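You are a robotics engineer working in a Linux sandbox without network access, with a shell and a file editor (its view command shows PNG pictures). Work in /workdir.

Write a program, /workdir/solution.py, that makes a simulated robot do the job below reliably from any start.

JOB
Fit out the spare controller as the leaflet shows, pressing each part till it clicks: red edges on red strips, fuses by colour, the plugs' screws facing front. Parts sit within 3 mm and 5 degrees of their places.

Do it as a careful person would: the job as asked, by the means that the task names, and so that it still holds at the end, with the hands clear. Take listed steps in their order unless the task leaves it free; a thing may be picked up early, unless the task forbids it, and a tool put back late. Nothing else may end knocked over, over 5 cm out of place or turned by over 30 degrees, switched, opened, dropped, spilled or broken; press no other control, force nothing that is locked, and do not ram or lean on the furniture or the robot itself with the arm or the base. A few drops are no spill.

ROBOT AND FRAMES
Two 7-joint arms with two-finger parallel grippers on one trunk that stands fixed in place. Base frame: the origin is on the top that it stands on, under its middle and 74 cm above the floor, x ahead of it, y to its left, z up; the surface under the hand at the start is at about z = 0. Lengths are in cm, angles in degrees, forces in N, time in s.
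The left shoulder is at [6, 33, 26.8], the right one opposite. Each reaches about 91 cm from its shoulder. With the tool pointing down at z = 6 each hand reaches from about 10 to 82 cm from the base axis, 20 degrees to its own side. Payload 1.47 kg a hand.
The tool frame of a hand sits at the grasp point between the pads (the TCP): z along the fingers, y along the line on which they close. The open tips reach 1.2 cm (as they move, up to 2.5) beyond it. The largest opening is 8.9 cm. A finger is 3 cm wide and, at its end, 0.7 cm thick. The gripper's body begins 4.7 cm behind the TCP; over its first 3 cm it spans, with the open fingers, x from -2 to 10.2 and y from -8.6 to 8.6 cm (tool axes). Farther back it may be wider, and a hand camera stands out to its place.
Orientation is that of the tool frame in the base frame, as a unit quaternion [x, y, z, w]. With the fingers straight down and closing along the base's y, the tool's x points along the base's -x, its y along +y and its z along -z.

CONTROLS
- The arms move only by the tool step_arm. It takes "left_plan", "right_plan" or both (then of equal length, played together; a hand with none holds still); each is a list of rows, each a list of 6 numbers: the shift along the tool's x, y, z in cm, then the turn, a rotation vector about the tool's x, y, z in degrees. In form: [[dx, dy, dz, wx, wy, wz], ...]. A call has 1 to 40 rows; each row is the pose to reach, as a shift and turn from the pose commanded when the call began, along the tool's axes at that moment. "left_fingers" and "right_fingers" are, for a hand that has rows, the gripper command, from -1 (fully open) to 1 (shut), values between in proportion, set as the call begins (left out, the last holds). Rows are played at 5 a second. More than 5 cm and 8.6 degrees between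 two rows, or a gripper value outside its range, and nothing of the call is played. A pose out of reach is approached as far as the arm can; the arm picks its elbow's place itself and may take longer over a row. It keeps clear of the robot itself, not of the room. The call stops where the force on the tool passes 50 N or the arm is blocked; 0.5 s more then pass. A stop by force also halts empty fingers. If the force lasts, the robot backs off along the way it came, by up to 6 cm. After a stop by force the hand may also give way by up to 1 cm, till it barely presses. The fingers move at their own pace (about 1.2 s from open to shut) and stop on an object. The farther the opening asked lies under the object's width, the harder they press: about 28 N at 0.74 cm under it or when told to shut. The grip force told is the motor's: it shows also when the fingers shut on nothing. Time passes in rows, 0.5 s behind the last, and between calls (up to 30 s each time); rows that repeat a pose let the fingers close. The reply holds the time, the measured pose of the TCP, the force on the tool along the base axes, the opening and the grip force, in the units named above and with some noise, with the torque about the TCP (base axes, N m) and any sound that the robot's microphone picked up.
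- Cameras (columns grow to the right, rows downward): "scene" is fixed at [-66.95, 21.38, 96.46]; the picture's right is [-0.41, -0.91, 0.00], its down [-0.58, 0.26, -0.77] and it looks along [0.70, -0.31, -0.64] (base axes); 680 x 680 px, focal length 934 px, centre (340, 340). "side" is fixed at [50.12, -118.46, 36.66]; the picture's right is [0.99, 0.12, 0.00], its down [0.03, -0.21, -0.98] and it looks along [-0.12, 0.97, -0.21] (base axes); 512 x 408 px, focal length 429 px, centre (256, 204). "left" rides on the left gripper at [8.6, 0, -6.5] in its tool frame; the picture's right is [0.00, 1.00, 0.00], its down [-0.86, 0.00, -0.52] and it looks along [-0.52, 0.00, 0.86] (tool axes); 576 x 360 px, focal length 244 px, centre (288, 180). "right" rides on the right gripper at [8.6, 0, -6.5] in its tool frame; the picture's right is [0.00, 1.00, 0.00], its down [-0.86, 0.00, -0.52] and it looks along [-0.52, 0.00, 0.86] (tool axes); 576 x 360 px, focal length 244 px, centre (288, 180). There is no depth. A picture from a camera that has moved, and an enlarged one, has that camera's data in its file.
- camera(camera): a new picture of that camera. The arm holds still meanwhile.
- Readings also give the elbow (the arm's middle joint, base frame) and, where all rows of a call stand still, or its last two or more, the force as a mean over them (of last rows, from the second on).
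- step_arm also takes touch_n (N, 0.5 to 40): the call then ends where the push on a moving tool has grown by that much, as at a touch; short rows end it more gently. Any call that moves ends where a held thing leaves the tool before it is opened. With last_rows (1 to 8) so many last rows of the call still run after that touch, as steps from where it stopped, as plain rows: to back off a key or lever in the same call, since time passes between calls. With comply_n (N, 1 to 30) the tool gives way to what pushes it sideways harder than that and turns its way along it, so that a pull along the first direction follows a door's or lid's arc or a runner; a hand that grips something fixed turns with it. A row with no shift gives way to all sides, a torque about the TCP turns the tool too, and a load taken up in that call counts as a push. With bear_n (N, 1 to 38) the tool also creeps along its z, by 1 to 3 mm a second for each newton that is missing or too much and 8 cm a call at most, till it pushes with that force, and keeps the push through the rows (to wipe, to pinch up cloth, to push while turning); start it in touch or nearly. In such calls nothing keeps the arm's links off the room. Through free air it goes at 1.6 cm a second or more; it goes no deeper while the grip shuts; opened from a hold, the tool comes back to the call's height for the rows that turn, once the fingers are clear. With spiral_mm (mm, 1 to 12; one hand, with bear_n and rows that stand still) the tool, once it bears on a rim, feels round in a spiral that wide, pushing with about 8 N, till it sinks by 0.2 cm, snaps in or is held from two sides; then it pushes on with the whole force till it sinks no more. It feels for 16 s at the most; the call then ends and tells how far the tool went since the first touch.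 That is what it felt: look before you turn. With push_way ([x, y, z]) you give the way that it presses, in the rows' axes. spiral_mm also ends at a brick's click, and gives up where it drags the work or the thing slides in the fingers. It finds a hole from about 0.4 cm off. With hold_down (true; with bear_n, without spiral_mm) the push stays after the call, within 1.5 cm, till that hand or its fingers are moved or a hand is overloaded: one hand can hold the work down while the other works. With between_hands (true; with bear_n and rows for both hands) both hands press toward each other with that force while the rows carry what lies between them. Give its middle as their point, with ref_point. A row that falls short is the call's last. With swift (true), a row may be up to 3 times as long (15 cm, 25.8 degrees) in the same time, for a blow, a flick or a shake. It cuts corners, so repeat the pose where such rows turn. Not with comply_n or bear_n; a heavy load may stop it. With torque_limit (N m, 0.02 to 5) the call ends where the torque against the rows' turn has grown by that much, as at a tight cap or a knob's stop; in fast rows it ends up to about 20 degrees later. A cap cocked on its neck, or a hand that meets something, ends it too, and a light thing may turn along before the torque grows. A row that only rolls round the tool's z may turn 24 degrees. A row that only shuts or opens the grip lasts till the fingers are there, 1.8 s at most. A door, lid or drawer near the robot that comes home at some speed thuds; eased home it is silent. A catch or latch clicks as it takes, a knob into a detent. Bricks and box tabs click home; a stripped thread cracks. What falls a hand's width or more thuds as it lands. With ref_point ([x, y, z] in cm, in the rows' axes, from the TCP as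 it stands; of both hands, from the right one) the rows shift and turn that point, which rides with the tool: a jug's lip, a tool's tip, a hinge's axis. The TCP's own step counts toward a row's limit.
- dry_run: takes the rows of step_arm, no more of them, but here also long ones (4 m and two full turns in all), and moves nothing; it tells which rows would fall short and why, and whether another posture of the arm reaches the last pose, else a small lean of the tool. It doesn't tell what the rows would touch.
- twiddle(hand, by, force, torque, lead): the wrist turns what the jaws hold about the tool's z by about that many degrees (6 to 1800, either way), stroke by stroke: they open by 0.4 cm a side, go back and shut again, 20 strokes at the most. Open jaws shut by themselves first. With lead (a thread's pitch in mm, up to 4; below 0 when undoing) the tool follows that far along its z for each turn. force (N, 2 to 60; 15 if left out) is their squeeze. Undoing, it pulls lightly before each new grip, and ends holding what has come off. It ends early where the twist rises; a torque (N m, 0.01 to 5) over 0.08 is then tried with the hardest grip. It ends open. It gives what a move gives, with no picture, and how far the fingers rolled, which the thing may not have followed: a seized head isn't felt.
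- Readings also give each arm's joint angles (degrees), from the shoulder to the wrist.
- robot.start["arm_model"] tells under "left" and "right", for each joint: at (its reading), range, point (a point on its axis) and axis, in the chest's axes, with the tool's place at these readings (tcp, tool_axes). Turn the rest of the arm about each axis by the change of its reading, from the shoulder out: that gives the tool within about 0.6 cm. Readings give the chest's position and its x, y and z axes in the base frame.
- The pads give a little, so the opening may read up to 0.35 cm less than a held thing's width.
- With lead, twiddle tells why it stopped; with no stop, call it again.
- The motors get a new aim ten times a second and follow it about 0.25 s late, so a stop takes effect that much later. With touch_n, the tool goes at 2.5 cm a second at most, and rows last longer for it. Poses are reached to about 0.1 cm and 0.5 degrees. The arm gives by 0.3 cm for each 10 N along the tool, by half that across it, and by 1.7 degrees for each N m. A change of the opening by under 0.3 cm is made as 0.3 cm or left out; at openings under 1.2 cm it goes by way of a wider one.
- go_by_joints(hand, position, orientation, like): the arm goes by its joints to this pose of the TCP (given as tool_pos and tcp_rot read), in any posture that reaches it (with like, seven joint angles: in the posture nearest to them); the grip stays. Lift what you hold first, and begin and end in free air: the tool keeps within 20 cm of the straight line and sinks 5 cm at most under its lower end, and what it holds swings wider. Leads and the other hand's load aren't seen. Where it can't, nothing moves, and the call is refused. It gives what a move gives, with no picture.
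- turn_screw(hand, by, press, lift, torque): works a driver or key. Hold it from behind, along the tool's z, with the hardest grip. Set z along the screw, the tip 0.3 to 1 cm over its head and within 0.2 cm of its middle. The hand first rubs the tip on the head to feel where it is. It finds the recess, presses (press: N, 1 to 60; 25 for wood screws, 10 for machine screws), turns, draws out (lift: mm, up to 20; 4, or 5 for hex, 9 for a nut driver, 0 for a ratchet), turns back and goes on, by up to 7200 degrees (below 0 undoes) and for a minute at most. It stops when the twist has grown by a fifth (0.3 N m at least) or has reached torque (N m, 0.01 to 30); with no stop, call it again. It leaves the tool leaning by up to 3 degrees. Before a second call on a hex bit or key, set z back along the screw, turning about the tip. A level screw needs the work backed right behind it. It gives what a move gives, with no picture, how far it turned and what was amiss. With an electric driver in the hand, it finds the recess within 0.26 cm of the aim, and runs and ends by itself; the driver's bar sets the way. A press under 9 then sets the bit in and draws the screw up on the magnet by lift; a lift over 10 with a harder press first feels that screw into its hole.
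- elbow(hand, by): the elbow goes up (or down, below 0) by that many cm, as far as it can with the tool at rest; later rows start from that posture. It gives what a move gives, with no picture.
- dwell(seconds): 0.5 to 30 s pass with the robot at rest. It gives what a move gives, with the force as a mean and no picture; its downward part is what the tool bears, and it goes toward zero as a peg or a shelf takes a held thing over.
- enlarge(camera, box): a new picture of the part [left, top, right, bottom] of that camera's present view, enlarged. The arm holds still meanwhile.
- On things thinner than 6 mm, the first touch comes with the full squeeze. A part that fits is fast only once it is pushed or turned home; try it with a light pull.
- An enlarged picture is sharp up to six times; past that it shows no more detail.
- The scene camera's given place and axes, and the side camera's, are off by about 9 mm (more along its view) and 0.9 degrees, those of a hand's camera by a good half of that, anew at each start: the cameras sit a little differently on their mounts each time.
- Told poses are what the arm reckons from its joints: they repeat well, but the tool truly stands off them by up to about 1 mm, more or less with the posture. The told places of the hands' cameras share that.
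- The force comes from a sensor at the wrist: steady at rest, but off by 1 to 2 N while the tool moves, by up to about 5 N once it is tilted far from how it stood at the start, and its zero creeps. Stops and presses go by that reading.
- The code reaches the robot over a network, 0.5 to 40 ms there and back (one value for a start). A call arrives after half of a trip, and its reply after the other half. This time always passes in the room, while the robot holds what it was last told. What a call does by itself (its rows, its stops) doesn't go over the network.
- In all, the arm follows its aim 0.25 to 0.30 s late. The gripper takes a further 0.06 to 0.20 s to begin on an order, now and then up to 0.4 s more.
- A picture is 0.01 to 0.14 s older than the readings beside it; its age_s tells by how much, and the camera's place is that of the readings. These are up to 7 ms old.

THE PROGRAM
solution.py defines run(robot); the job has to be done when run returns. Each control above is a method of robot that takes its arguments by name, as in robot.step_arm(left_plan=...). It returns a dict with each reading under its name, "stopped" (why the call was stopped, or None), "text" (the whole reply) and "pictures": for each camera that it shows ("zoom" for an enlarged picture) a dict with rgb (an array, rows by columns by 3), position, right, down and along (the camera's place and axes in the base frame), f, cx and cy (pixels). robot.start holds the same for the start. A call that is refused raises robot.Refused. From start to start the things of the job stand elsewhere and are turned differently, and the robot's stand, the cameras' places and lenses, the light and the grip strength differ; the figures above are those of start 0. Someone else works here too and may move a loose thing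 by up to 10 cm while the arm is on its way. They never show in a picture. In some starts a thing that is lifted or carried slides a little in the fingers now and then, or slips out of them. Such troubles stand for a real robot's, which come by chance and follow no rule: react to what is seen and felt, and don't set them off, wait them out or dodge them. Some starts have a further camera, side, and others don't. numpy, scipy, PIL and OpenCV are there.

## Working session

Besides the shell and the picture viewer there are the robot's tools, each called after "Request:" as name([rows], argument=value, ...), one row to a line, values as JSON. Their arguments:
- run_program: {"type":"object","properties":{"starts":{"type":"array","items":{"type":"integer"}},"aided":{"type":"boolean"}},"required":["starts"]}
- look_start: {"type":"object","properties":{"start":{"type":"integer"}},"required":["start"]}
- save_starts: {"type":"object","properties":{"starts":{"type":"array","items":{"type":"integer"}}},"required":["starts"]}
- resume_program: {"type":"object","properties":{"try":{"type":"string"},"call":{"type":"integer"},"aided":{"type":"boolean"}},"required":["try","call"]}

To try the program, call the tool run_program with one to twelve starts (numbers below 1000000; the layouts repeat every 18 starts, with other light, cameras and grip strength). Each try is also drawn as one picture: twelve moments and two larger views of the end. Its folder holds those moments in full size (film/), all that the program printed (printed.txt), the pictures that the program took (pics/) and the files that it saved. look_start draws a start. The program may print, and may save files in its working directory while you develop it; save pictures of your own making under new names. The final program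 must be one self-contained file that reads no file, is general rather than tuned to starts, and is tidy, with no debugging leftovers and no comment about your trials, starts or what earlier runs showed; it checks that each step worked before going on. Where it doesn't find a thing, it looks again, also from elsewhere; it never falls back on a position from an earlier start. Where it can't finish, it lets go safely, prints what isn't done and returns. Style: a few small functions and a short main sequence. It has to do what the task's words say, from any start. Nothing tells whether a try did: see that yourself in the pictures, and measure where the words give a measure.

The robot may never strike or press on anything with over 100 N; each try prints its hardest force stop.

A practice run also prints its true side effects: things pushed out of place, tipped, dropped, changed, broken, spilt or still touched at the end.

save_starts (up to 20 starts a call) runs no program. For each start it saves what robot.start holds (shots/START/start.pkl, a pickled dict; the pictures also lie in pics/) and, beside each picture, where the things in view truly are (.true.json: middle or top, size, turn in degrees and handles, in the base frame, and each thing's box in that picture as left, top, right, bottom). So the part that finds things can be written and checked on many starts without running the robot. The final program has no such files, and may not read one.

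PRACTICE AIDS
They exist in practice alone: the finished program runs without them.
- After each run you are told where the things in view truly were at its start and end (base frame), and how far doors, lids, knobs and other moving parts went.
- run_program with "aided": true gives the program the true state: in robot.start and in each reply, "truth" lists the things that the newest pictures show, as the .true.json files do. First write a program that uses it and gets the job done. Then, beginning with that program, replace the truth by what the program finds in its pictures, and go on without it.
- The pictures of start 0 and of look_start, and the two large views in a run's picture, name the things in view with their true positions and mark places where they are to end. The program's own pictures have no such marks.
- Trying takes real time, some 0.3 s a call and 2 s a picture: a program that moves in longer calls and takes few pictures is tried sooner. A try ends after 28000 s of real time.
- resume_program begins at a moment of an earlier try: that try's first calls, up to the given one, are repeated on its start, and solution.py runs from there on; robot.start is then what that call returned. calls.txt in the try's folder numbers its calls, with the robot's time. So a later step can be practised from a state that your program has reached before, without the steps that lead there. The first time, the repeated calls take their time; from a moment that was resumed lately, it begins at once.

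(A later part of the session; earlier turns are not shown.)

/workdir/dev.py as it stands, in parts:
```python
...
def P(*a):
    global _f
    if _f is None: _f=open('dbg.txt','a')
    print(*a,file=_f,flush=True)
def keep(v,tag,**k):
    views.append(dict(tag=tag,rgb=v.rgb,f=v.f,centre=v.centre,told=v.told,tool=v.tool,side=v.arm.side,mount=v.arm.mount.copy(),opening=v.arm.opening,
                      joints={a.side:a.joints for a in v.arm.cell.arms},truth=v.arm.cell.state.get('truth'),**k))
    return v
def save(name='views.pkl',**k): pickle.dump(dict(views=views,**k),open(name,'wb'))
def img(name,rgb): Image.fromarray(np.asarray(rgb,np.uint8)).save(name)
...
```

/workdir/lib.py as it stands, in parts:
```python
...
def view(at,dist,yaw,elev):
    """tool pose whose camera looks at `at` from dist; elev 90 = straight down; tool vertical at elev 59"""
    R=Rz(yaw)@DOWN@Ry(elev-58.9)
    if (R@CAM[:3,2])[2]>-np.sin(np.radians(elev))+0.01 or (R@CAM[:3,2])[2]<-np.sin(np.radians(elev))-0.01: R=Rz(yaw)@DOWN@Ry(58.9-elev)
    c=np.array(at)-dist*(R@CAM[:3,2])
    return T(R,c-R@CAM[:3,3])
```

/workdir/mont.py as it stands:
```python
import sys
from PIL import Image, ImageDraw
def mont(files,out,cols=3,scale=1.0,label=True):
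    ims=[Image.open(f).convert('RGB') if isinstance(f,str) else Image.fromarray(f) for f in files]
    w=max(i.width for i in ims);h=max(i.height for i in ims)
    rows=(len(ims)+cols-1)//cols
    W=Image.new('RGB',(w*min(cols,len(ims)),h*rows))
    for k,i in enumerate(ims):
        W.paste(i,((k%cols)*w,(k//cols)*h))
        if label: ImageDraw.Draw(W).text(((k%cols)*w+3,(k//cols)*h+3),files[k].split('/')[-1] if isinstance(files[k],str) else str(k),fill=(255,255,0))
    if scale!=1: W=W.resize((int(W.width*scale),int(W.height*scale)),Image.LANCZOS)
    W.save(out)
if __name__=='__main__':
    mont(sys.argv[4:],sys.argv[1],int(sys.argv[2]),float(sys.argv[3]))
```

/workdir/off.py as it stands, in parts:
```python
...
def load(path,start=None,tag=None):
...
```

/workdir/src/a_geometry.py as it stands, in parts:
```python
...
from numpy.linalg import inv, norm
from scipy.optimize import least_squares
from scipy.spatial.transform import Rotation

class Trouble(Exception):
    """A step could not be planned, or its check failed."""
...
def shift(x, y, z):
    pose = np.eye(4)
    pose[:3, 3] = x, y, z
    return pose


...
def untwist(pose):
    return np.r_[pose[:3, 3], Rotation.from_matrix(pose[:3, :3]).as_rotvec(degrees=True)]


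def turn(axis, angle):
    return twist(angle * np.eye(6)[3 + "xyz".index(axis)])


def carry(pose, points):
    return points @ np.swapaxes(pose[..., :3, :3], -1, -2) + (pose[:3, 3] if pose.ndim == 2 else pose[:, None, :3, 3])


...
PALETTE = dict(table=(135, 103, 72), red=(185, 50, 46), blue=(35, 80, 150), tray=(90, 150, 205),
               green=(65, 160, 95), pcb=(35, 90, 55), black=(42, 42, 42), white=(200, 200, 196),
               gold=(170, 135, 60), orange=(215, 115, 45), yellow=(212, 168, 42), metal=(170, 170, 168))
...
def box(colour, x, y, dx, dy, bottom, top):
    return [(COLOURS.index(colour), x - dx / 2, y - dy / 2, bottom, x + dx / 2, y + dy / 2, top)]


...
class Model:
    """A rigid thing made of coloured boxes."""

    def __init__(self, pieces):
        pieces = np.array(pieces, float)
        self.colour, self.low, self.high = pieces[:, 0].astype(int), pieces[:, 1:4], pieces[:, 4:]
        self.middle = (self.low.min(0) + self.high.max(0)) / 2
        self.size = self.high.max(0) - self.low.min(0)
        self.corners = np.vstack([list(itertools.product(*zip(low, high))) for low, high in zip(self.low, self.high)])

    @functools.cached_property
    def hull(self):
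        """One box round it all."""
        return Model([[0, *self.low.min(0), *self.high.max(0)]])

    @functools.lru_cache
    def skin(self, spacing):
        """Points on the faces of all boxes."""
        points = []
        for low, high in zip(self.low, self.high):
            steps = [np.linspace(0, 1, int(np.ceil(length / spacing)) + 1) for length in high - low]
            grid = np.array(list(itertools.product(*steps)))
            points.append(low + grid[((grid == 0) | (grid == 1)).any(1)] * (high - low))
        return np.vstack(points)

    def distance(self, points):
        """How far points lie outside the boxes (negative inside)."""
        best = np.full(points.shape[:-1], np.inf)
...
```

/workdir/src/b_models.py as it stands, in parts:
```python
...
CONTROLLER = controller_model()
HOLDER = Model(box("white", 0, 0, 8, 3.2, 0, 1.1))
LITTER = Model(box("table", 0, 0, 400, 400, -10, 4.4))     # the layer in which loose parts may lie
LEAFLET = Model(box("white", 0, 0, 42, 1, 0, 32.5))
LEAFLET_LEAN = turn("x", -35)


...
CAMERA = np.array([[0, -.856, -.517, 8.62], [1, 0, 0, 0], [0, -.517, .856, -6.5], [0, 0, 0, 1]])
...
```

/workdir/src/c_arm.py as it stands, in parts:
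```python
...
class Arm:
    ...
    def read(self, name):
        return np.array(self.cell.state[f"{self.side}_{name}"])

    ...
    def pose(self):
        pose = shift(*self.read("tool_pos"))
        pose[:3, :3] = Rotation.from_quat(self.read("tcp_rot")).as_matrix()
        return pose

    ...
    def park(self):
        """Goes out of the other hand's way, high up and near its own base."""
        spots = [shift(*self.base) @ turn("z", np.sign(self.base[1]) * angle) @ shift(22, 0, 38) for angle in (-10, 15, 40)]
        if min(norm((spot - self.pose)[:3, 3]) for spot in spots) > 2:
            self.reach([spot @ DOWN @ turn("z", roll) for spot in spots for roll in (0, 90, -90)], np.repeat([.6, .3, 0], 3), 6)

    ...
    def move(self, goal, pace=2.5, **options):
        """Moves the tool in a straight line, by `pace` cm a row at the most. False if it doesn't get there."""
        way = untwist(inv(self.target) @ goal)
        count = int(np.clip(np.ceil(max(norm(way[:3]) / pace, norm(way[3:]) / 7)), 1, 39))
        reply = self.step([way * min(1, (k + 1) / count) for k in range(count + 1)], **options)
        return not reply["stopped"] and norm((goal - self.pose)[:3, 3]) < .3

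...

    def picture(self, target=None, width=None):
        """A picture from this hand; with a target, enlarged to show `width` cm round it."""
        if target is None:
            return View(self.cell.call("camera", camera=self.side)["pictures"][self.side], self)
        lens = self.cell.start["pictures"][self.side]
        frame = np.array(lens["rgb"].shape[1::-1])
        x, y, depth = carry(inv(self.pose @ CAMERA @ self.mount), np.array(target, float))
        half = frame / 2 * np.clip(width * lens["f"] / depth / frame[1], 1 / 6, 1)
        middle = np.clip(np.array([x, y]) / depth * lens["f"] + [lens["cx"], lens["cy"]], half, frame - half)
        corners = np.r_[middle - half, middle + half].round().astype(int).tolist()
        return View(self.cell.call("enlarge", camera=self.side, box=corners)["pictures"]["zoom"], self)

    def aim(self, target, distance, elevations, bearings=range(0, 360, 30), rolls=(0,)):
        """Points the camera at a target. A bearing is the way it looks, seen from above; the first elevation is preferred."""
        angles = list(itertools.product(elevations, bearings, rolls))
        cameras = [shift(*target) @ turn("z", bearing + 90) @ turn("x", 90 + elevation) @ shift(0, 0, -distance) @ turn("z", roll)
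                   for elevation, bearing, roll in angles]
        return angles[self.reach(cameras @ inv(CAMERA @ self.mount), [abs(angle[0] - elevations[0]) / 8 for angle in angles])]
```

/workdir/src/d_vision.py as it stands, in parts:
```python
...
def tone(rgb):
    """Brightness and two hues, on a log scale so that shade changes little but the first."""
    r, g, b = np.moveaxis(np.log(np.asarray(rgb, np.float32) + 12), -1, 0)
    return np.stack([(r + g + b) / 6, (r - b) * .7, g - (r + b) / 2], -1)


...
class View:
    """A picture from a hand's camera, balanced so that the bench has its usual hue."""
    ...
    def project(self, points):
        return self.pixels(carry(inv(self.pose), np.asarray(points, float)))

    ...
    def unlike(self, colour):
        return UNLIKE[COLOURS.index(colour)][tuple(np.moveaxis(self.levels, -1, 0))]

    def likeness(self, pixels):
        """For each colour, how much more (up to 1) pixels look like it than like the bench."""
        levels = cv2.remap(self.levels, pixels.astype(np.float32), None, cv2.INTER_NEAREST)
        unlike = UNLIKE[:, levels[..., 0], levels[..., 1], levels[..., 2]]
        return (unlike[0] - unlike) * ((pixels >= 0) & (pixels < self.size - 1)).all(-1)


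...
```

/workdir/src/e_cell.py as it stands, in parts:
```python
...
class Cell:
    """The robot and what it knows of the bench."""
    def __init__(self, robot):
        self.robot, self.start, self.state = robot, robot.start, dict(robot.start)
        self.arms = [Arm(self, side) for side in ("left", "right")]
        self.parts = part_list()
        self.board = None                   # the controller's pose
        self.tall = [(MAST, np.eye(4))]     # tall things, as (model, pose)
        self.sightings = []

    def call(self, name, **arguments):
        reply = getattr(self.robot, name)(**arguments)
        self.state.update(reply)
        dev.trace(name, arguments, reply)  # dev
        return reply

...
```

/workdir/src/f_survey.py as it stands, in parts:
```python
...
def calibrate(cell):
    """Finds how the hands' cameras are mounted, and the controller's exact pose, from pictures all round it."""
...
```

```bash
cd /workdir && python3 - <<'E'
s=open('src/a_geometry.py').read()
s=s.replace("from scipy.optimize import least_squares\n","from scipy import ndimage\nfrom scipy.optimize import least_squares\n")
open('src/a_geometry.py','w').write(s)
s=open('src/b_models.py').read()
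s=s.replace('''HOLDER = Model(box("white", 0, 0, 8, 3.2, 0, 1.1))
''','').replace('''LEAFLET = Model(box("white", 0, 0, 42, 1, 0, 32.5))
LEAFLET_LEAN = turn("x", -35)
''','''LEAFLET_HEIGHT, LEAFLET_SLOPE = 27, 1.45
''')
open('src/b_models.py','w').write(s)
s=open('src/d_vision.py').read()
s=s.replace('''    def likeness(self, pixels):''','''    def mask(self, colour):
        return (self.unlike(colour) < .9) & (self.unlike(colour) <= self.unlike("table"))

    def lookup(self, mask, points):
        """What a mask of the picture holds where points show; False for those out of view."""
        pixels = self.project(points).reshape(len(points), -1, 2).astype(np.float32)
        return cv2.remap(np.uint8(mask), pixels, None, cv2.INTER_NEAREST).reshape(np.shape(points)[:-1]) > 0

    def likeness(self, pixels):''')
open('src/d_vision.py','w').write(s)
s=open('src/c_arm.py').read()
a=s.index('    def picture(self'); b=s.index('    def aim(self')
s=s[:a]+'''    def enlarged(self, middle, share):
        """An enlarged picture of a share of the view's width; its middle is given in shares of the view, too."""
        frame, half = np.array(self.cell.start["pictures"][self.side]["rgb"].shape[1::-1]), np.clip(share, 1 / 6, 1) / 2
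        middle = np.clip(middle, half, 1 - half)
        corners = np.r_[(middle - half) * frame, (middle + half) * frame].round().astype(int).tolist()
        return View(self.cell.call("enlarge", camera=self.side, box=corners)["pictures"]["zoom"], self)

    def picture(self, target=None, width=None):
        """A picture from this hand; with a target, enlarged to show `width` cm round it."""
        if target is None:
            return View(self.cell.call("camera", camera=self.side)["pictures"][self.side], self)
        lens = self.cell.start["pictures"][self.side]
        x, y, depth = carry(inv(self.pose @ CAMERA @ self.mount), np.array(target, float))
        scale = lens["f"] / depth / np.array(lens["rgb"].shape[1::-1])
        return self.enlarged(.5 + scale * [x, y], width * scale[1])

'''+s[b:]
open('src/c_arm.py','w').write(s)
s=open('src/f_survey.py').read()
s='''# ---------------------------------------------------------------- looking the bench over

LOOKOUTS = [("right", 28, -30), ("left", 26, 14), ("right", 48, -26), ("left", 30, -6), ("right", 28, -48), ("left", 24, 30)]


class Relief:
    """The wall and the leaflets that lean toward it, charted in the controller's frame from where they hide the bench."""

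    CORNER, CELLS = np.array([-110, -40, 0]), (220, 110, 45)

    def __init__(self, cell):
        ground = np.moveaxis(np.indices((*self.CELLS[:2], 1))[..., 0], 0, -1) + self.CORNER
        ground = carry(cell.board, ground)
        bare = np.any([view.lookup(ndimage.binary_opening(view.mask("table"), np.ones((7, 7))), ground) for view in cell.views], 0)
        wall = np.flatnonzero(bare.sum(0) > 8).max()
        off_bases = np.all([norm(ground - arm.base, axis=-1) > 14 for arm in cell.arms], 0)
        hidden = ndimage.binary_opening(~bare & off_bases, np.ones((8, 8)))
        height = np.zeros(hidden.shape)
        for y in range(wall - 28, wall + 1):
            height[:, y] = hidden[:, y] * np.minimum(height[:, y - 1] + LEAFLET_SLOPE, LEAFLET_HEIGHT)
        height[:, wall + 1:] = np.inf
        self.bare, self.height = bare, height  # dev
        self.field = ndimage.distance_transform_edt(np.arange(self.CELLS[2]) >= height[..., None]) - .5

    def distance(self, points):
        return ndimage.map_coordinates(self.field, np.moveaxis(points - self.CORNER, -1, 0), order=1, mode="nearest")


def look_out(cell, side, x, y):
    """Takes pictures from high above a spot: the whole view, and its quarters enlarged."""
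    arm = cell.arms[side == "right"]
    arm.aim((x, y, 0), 50, (90, 80, 70))
    views = [arm.picture()] + [arm.enlarged(middle, .55) for middle in itertools.product((0, 1), repeat=2)]
    [dev.keep(view, 'survey') for view in views]  # dev
    cell.views += views
    return views[0]


def survey(cell):
    """Finds the controller and the tall things, and calibrates the cameras."""
    for arm in cell.arms:
        arm.move(shift(0, 0, max(0, LEAFLET_HEIGHT + 13 - arm.pose[2, 3])) @ arm.pose, pace=4)
    cell.tall[1:] = [(Model(box("white", 135, 0, 200, 300, 0, LEAFLET_HEIGHT)), np.eye(4))]
    firsts = [look_out(cell, *lookout) for lookout in LOOKOUTS[:2]]
    cell.board = next((pose for pose in map(spot_controller, firsts) if pose is not None), None)
    if cell.board is None:
        raise Trouble("the controller is nowhere in view")
    dev.P('spotted', untwist(cell.board))  # dev
    cell.tall[1] = Relief(cell), cell.board
    calibrate(cell)
    for lookout in LOOKOUTS[2:]:
        cell.arms[lookout[0] == "left"].park()
        try:
            look_out(cell, *lookout)
        except Trouble as trouble:
            dev.P(lookout, trouble)
    cell.tall[1] = Relief(cell), cell.board


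'''+s
open('src/f_survey.py','w').write(s)
s=open('src/e_cell.py').read()
s=s.replace("        self.sightings = []\n","        self.views = []                     # pictures of the whole bench\n")
open('src/e_cell.py','w').write(s)
E
cat > exp/e6.py <<'E'
def run(robot):
    import pickle
    cell = Cell(robot)
    try:
        survey(cell)
    finally:
        dev.save(board=cell.board, mounts=[a.mount for a in cell.arms], balances=[a.balance for a in cell.arms])
E
python3 build.py exp/e6.py
python3 - <<'E'
from off import *
import time
print([d for d in glob.glob('runs/*/views.pkl')])
for r in ('runs/008_start0','runs/007_start1','runs/006_start1'):
    try:
        cell,vs,d=load(r); print(r,[(v.rec['tag'],v.arm.side,v.pose[:3,3].round(),round(v.f)) for v in vs][:12])
    except Exception as e: print(r,e)
E
```

```text
1045 lines
['runs/015_start0/views.pkl', 'runs/023_start0/views.pkl', 'runs/017_start0/views.pkl', 'runs/008_start0/views.pkl', 'runs/019_start0/views.pkl', 'runs/018_start0/views.pkl', 'runs/011_start0/views.pkl', 'runs/014_start0/views.pkl', 'runs/012_start0/views.pkl', 'runs/016_start0/views.pkl', 'runs/020_start0/views.pkl', 'runs/010_start0/views.pkl', 'runs/021_start0/views.pkl', 'runs/013_start0/views.pkl', 'runs/022_start0/views.pkl']
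runs/008_start0 [('survey', 'right', array([ 28., -30.,  50.]), 244), ('survey', 'left', array([26., 14., 50.]), 244), ('survey', 'left', array([30., -8., 50.]), 244), ('survey', 'left', array([22., 27., 50.]), 244), ('survey', 'right', array([ 42., -42.,  50.]), 244), ('survey', 'right', array([ 50., -25.,  50.]), 244), ('survey', 'right', array([ 25., -45.,  50.]), 244)]
runs/007_start1 [Errno 2] No such file or directory: 'runs/007_start1/views.pkl'
runs/006_start1 [Errno 2] No such file or directory: 'runs/006_start1/views.pkl'
```

Request:
run_program(starts=[0,2,10])

```text
start 0: the program crashed; ended at 54 s after 43 calls; force stops 8, the hardest at 72 N; side effects: none; picture: runs/024_start0/film.png
truly, at the start (base frame, cm): stepper driver middle [27.2, -33.1, 0.7], turned 84.0 degrees; stepper driver middle [43.8, -23.6, 0.7], turned 151.0 degrees; stepper driver middle [22.8, -1.5, 0.7], turned 107.0 degrees; stepper driver middle [20.5, -27.1, 0.7], turned -97.0 degrees; stepper driver middle [20.3, 20.1, 0.7], turned 130.0 degrees; processor board middle [37.1, -7.0, 0.7], turned 48.0 degrees; relay middle [10.3, 2.7, 0.9], turned 160.0 degrees; red fuse middle [53.1, -37.1, 1.4], turned -74.0 degrees; yellow fuse middle [52.0, -33.2, 1.4], turned -74.0 degrees; small terminal plug middle [44.6, -29.8, 0.7], turned 1.0 degrees; medium terminal plug middle [43.1, -13.9, 1.1], turned -44.0 degrees; large terminal plug middle [47.9, -26.6, 1.1], turned -54.0 degrees; fan bridge middle [72.6, -30.2, 2.2], turned -107.0 degrees; fan middle [41.0, -37.4, 0.8], turned -138.0 degrees; controller leaflet middle [56.4, -1.9, 13.3], turned -54.0 degrees; fuse holder middle [52.5, -35.1, 0.6], turned -74.0 degrees
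truly, at the end (base frame, cm): stepper driver middle [27.2, -33.1, 0.7], turned 84.0 degrees; stepper driver middle [43.8, -23.6, 0.7], turned 151.0 degrees; stepper driver middle [22.8, -1.5, 0.7], turned 107.0 degrees; stepper driver middle [20.5, -27.1, 0.7], turned -97.0 degrees; stepper driver middle [20.3, 20.1, 0.7], turned 130.0 degrees; processor board middle [37.1, -7.0, 0.7], turned 48.0 degrees; relay middle [10.3, 2.7, 0.9], turned 160.0 degrees; red fuse middle [53.1, -37.1, 1.4], turned -74.0 degrees; yellow fuse middle [52.0, -33.2, 1.4], turned -74.0 degrees; small terminal plug middle [44.6, -29.8, 0.7], turned 1.0 degrees; medium terminal plug middle [43.1, -13.9, 1.1], turned -44.0 degrees; large terminal plug middle [47.9, -26.6, 1.1], turned -54.0 degrees; fan bridge middle [72.6, -30.2, 2.2], turned -107.0 degrees; fan middle [41.0, -37.4, 0.8], turned -138.0 degrees
Traceback (most recent call last):
  File "solution.py", line 1043, in run
    survey(cell)
    ~~~~~~^^^^^^
  File "solution.py", line 825, in survey
    calibrate(cell)
    ~~~~~~~~~^^^^^^
  File "solution.py", line 850, in calibrate
    arm.other.park()
    ~~~~~~~~~~~~~~^^
  File "solution.py", line 473, in park
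    self.reach([spot @ DOWN @ turn("z", roll) for spot in spots for roll in (0, 90, -90)], np.repeat([.6, .3, 0], 3), 6)
    ~~~~~~~~~~^^^^^^^^^^^^^^^^^^^^^^^^^^^^^^^^^^^^^^^^^^^^^^^^^^^^^^^^^^^^^^^^^^^^^^^^^^^^^^^^^^^^^^^^^^^^^^^^^^^^^^^^^^
  File "solution.py", line 467, in reach
    raise Trouble(f"the {self.side} hand finds no clear way")
<run_path>.Trouble: the left hand finds no clear way

start 2: the program crashed; ended at 52 s after 41 calls; force stops 8, the hardest at 75 N; side effects: none; picture: runs/024_start2/film.png
truly, at the start (base frame, cm): stepper driver middle [28.8, -2.8, 0.7], turned 42.0 degrees; stepper driver middle [25.4, 26.1, 0.7], turned 37.0 degrees; stepper driver middle [31.3, 1.9, 0.7], turned -27.0 degrees; stepper driver middle [1.8, -19.0, 0.7], turned -169.0 degrees; stepper driver middle [21.7, -21.1, 0.8], turned 16.0 degrees; processor board middle [43.1, -14.9, 0.7], turned -86.0 degrees; relay middle [17.6, -0.8, 0.9], turned -29.0 degrees; red fuse middle [52.3, -44.4, 0.2], turned 108.0 degrees; yellow fuse middle [56.0, -29.9, 1.4], turned -41.0 degrees; small terminal plug middle [48.1, -23.5, 1.1], turned -66.0 degrees; medium terminal plug middle [37.2, -23.2, 0.7], turned -110.0 degrees; large terminal plug middle [32.9, -27.7, 1.1], turned -43.0 degrees; fan bridge middle [67.1, -16.7, 2.2], turned 118.0 degrees; fan middle [29.0, -42.8, 0.8], turned -40.0 degrees; controller leaflet middle [46.3, 8.1, 13.3], turned -43.0 degrees; fuse holder middle [57.5, -31.3, 0.6], turned -41.0 degrees
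truly, at the end (base frame, cm): stepper driver middle [28.8, -2.8, 0.7], turned 42.0 degrees; stepper driver middle [25.4, 26.1, 0.7], turned 37.0 degrees; stepper driver middle [31.3, 1.9, 0.7], turned -27.0 degrees; stepper driver middle [1.8, -19.0, 0.7], turned -169.0 degrees; stepper driver middle [21.7, -21.1, 0.8], turned 16.0 degrees; processor board middle [43.1, -14.9, 0.7], turned -86.0 degrees; relay middle [17.6, -0.8, 0.9], turned -29.0 degrees; red fuse middle [52.3, -44.4, 0.2], turned 108.0 degrees; yellow fuse middle [56.0, -29.9, 1.4], turned -41.0 degrees; small terminal plug middle [48.1, -23.5, 1.1], turned -66.0 degrees; medium terminal plug middle [37.2, -23.2, 0.7], turned -110.0 degrees; large terminal plug middle [32.9, -27.7, 1.1], turned -43.0 degrees; fan bridge middle [67.1, -16.7, 2.2], turned 118.0 degrees; fan middle [29.0, -42.8, 0.8], turned -40.0 degrees
Traceback (most recent call last):
  File "solution.py", line 1043, in run
    survey(cell)
    ~~~~~~^^^^^^
  File "solution.py", line 825, in survey
    calibrate(cell)
    ~~~~~~~~~^^^^^^
  File "solution.py", line 850, in calibrate
    arm.other.park()
    ~~~~~~~~~~~~~~^^
  File "solution.py", line 473, in park
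    self.reach([spot @ DOWN @ turn("z", roll) for spot in spots for roll in (0, 90, -90)], np.repeat([.6, .3, 0], 3), 6)
    ~~~~~~~~~~^^^^^^^^^^^^^^^^^^^^^^^^^^^^^^^^^^^^^^^^^^^^^^^^^^^^^^^^^^^^^^^^^^^^^^^^^^^^^^^^^^^^^^^^^^^^^^^^^^^^^^^^^^
  File "solution.py", line 467, in reach
    raise Trouble(f"the {self.side} hand finds no clear way")
<run_path>.Trouble: the left hand finds no clear way

start 10: the program ran to its end; ended at 83 s after 79 calls; force stops 0; side effects: none; picture: runs/024_start10/film.png
truly, at the start (base frame, cm): stepper driver middle [24.8, 20.3, 0.7], turned 163.0 degrees; stepper driver middle [35.1, 7.1, 0.7], turned 3.0 degrees; stepper driver middle [41.8, -16.3, 0.7], turned 178.0 degrees; stepper driver middle [9.7, -0.4, 0.7], turned 94.0 degrees; stepper driver middle [39.8, -9.8, 0.7], turned 107.0 degrees; processor board middle [44.4, 15.0, 0.7], turned 11.0 degrees; relay middle [44.5, 0.6, 0.9], turned 172.0 degrees; red fuse middle [37.6, -38.9, 0.2], turned -26.0 degrees; yellow fuse middle [20.9, -27.0, 0.2], turned -6.0 degrees; small terminal plug middle [37.1, -31.7, 1.1], turned -61.0 degrees; medium terminal plug middle [30.7, -28.0, 0.7], turned -46.0 degrees; large terminal plug middle [43.0, -27.7, 0.7], turned -135.0 degrees; fan bridge middle [47.9, -42.7, 2.2], turned 180.0 degrees; fan middle [14.9, -39.2, 0.8], turned 29.0 degrees; controller leaflet middle [61.4, -5.7, 13.3], turned -87.0 degrees; fuse holder middle [30.5, -44.5, 0.6], turned -90.0 degrees
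truly, at the end (base frame, cm): stepper driver middle [24.8, 20.3, 0.7], turned 163.0 degrees; stepper driver middle [35.1, 7.1, 0.7], turned 3.0 degrees; stepper driver middle [41.8, -16.3, 0.7], turned 178.0 degrees; stepper driver middle [9.7, -0.4, 0.7], turned 94.0 degrees; stepper driver middle [39.8, -9.8, 0.7], turned 107.0 degrees; processor board middle [44.4, 15.0, 0.7], turned 11.0 degrees; relay middle [44.5, 0.6, 0.9], turned 172.0 degrees; red fuse middle [37.6, -38.9, 0.2], turned -26.0 degrees; yellow fuse middle [20.9, -27.0, 0.2], turned -6.0 degrees; small terminal plug middle [37.1, -31.7, 1.1], turned -61.0 degrees; medium terminal plug middle [30.7, -28.0, 0.7], turned -46.0 degrees; large terminal plug middle [43.0, -27.7, 0.7], turned -135.0 degrees; fan bridge middle [47.9, -42.7, 2.2], turned 180.0 degrees; fan middle [14.9, -39.2, 0.8], turned 29.0 degrees; fuse holder middle [30.5, -44.5, 0.6], turned -90.0 degrees; whale rib middle [19.5, 46.7, 5.1], turned 0.0 degrees
```

```bash
cd /workdir && cat runs/024_start0/dbg.txt | cut -c1-150 | head -5; cat > t.py <<'E'
from off import *
ims=[]
for r in sys.argv[1:]:
    cell,vs,d=load(r,tag='survey')
    cell.board=d['board'];cell.views=vs
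    R=Relief(cell)
    im=np.zeros((*R.bare.shape,3),np.uint8);im[...,1]=R.bare*160;im[...,0]=np.minimum(R.height*8,255)
    im=cv2.resize(np.ascontiguousarray(im.transpose(1,0,2)[::-1]),None,fx=2.6,fy=2.6,interpolation=0)
    ims.append(cv2.copyMakeBorder(im,0,360-im.shape[0],0,576-im.shape[1],0))
    for v in vs[:6:5]:
        m=v.mask('table');a=v.rgb.copy();a[m]=a[m]*[1,.6,1];ims.append(a)
dev.img('v/a.png',np.vstack([np.hstack(ims[k:k+3]) for k in range(0,len(ims),3)]))
E
python3 t.py runs/024_start0 runs/024_start10
```

```text
spotted [ 29.033 -18.079  -0.03   -0.032  -0.023 -44.971]
calib left [ 30.483 -16.936   1.512   0.174   0.241 -44.529] 0.7812831 15.9
calib left [ 29.892 -17.458   1.86   -0.295   0.173 -44.438] 0.8337776 23.0
calib left [ 29.281 -16.189   1.601  -0.339   0.271 -44.591] 0.77113193 26.3
calib left [ 29.153 -17.4     1.875  -0.256   0.166 -44.401] 0.8204417 31.6
```

View /workdir/v/a.png

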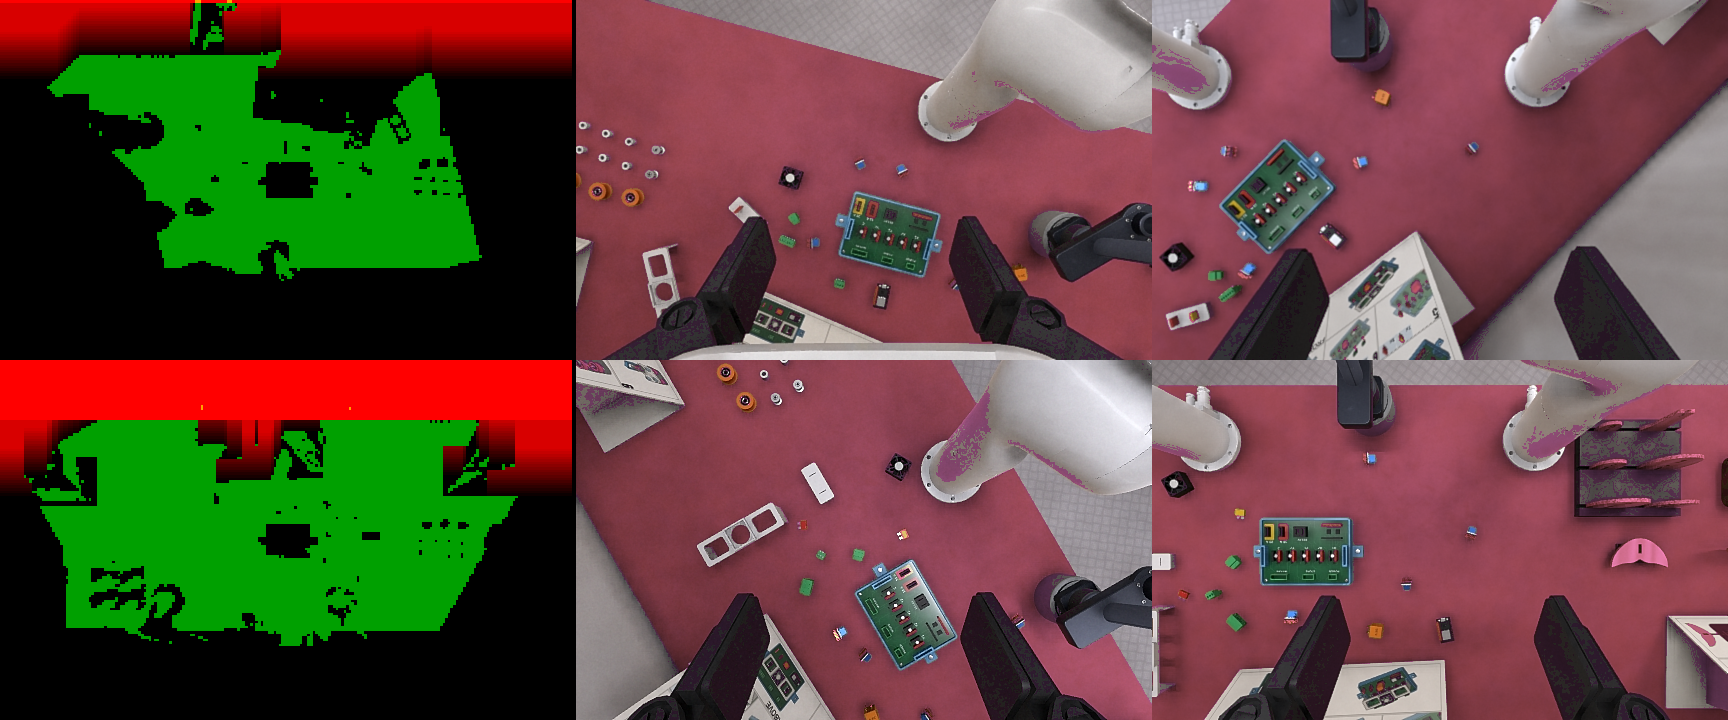

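```bash
cd /workdir && python3 - <<'E'
s=open('src/d_vision.py').read()
s=s.replace('''    def mask(self, colour):
        return (self.unlike(colour) < .9) & (self.unlike(colour) <= self.unlike("table"))
''','''    @functools.cached_property
    def bench(self):
        """Where the bare bench shows."""
        off = self.tone - tone(PALETTE["table"])
        wooden = (off[..., 0] > -.42) & (off[..., 0] < .25) & (off[..., 1] > -.14) & (off[..., 1] < .2) & (abs(off[..., 2]) < .1)
        return ndimage.binary_opening(wooden, np.ones((3, 3)), border_value=1)

    def mask(self, colour):
        return (self.unlike(colour) < .9) & (self.unlike(colour) < self.unlike("table")) & ~self.bench
''')
open('src/d_vision.py','w').write(s)
s=open('src/f_survey.py').read()
s=s.replace('ndimage.binary_opening(view.mask("table"), np.ones((7, 7)))','ndimage.binary_opening(view.bench, np.ones((9, 9)))')
open('src/f_survey.py','w').write(s)
E
sed -i "s/m=v.mask('table')/m=v.bench/" t.py; python3 t.py runs/024_start0 runs/024_start10 runs/024_start2
```

```text
(no output)
```

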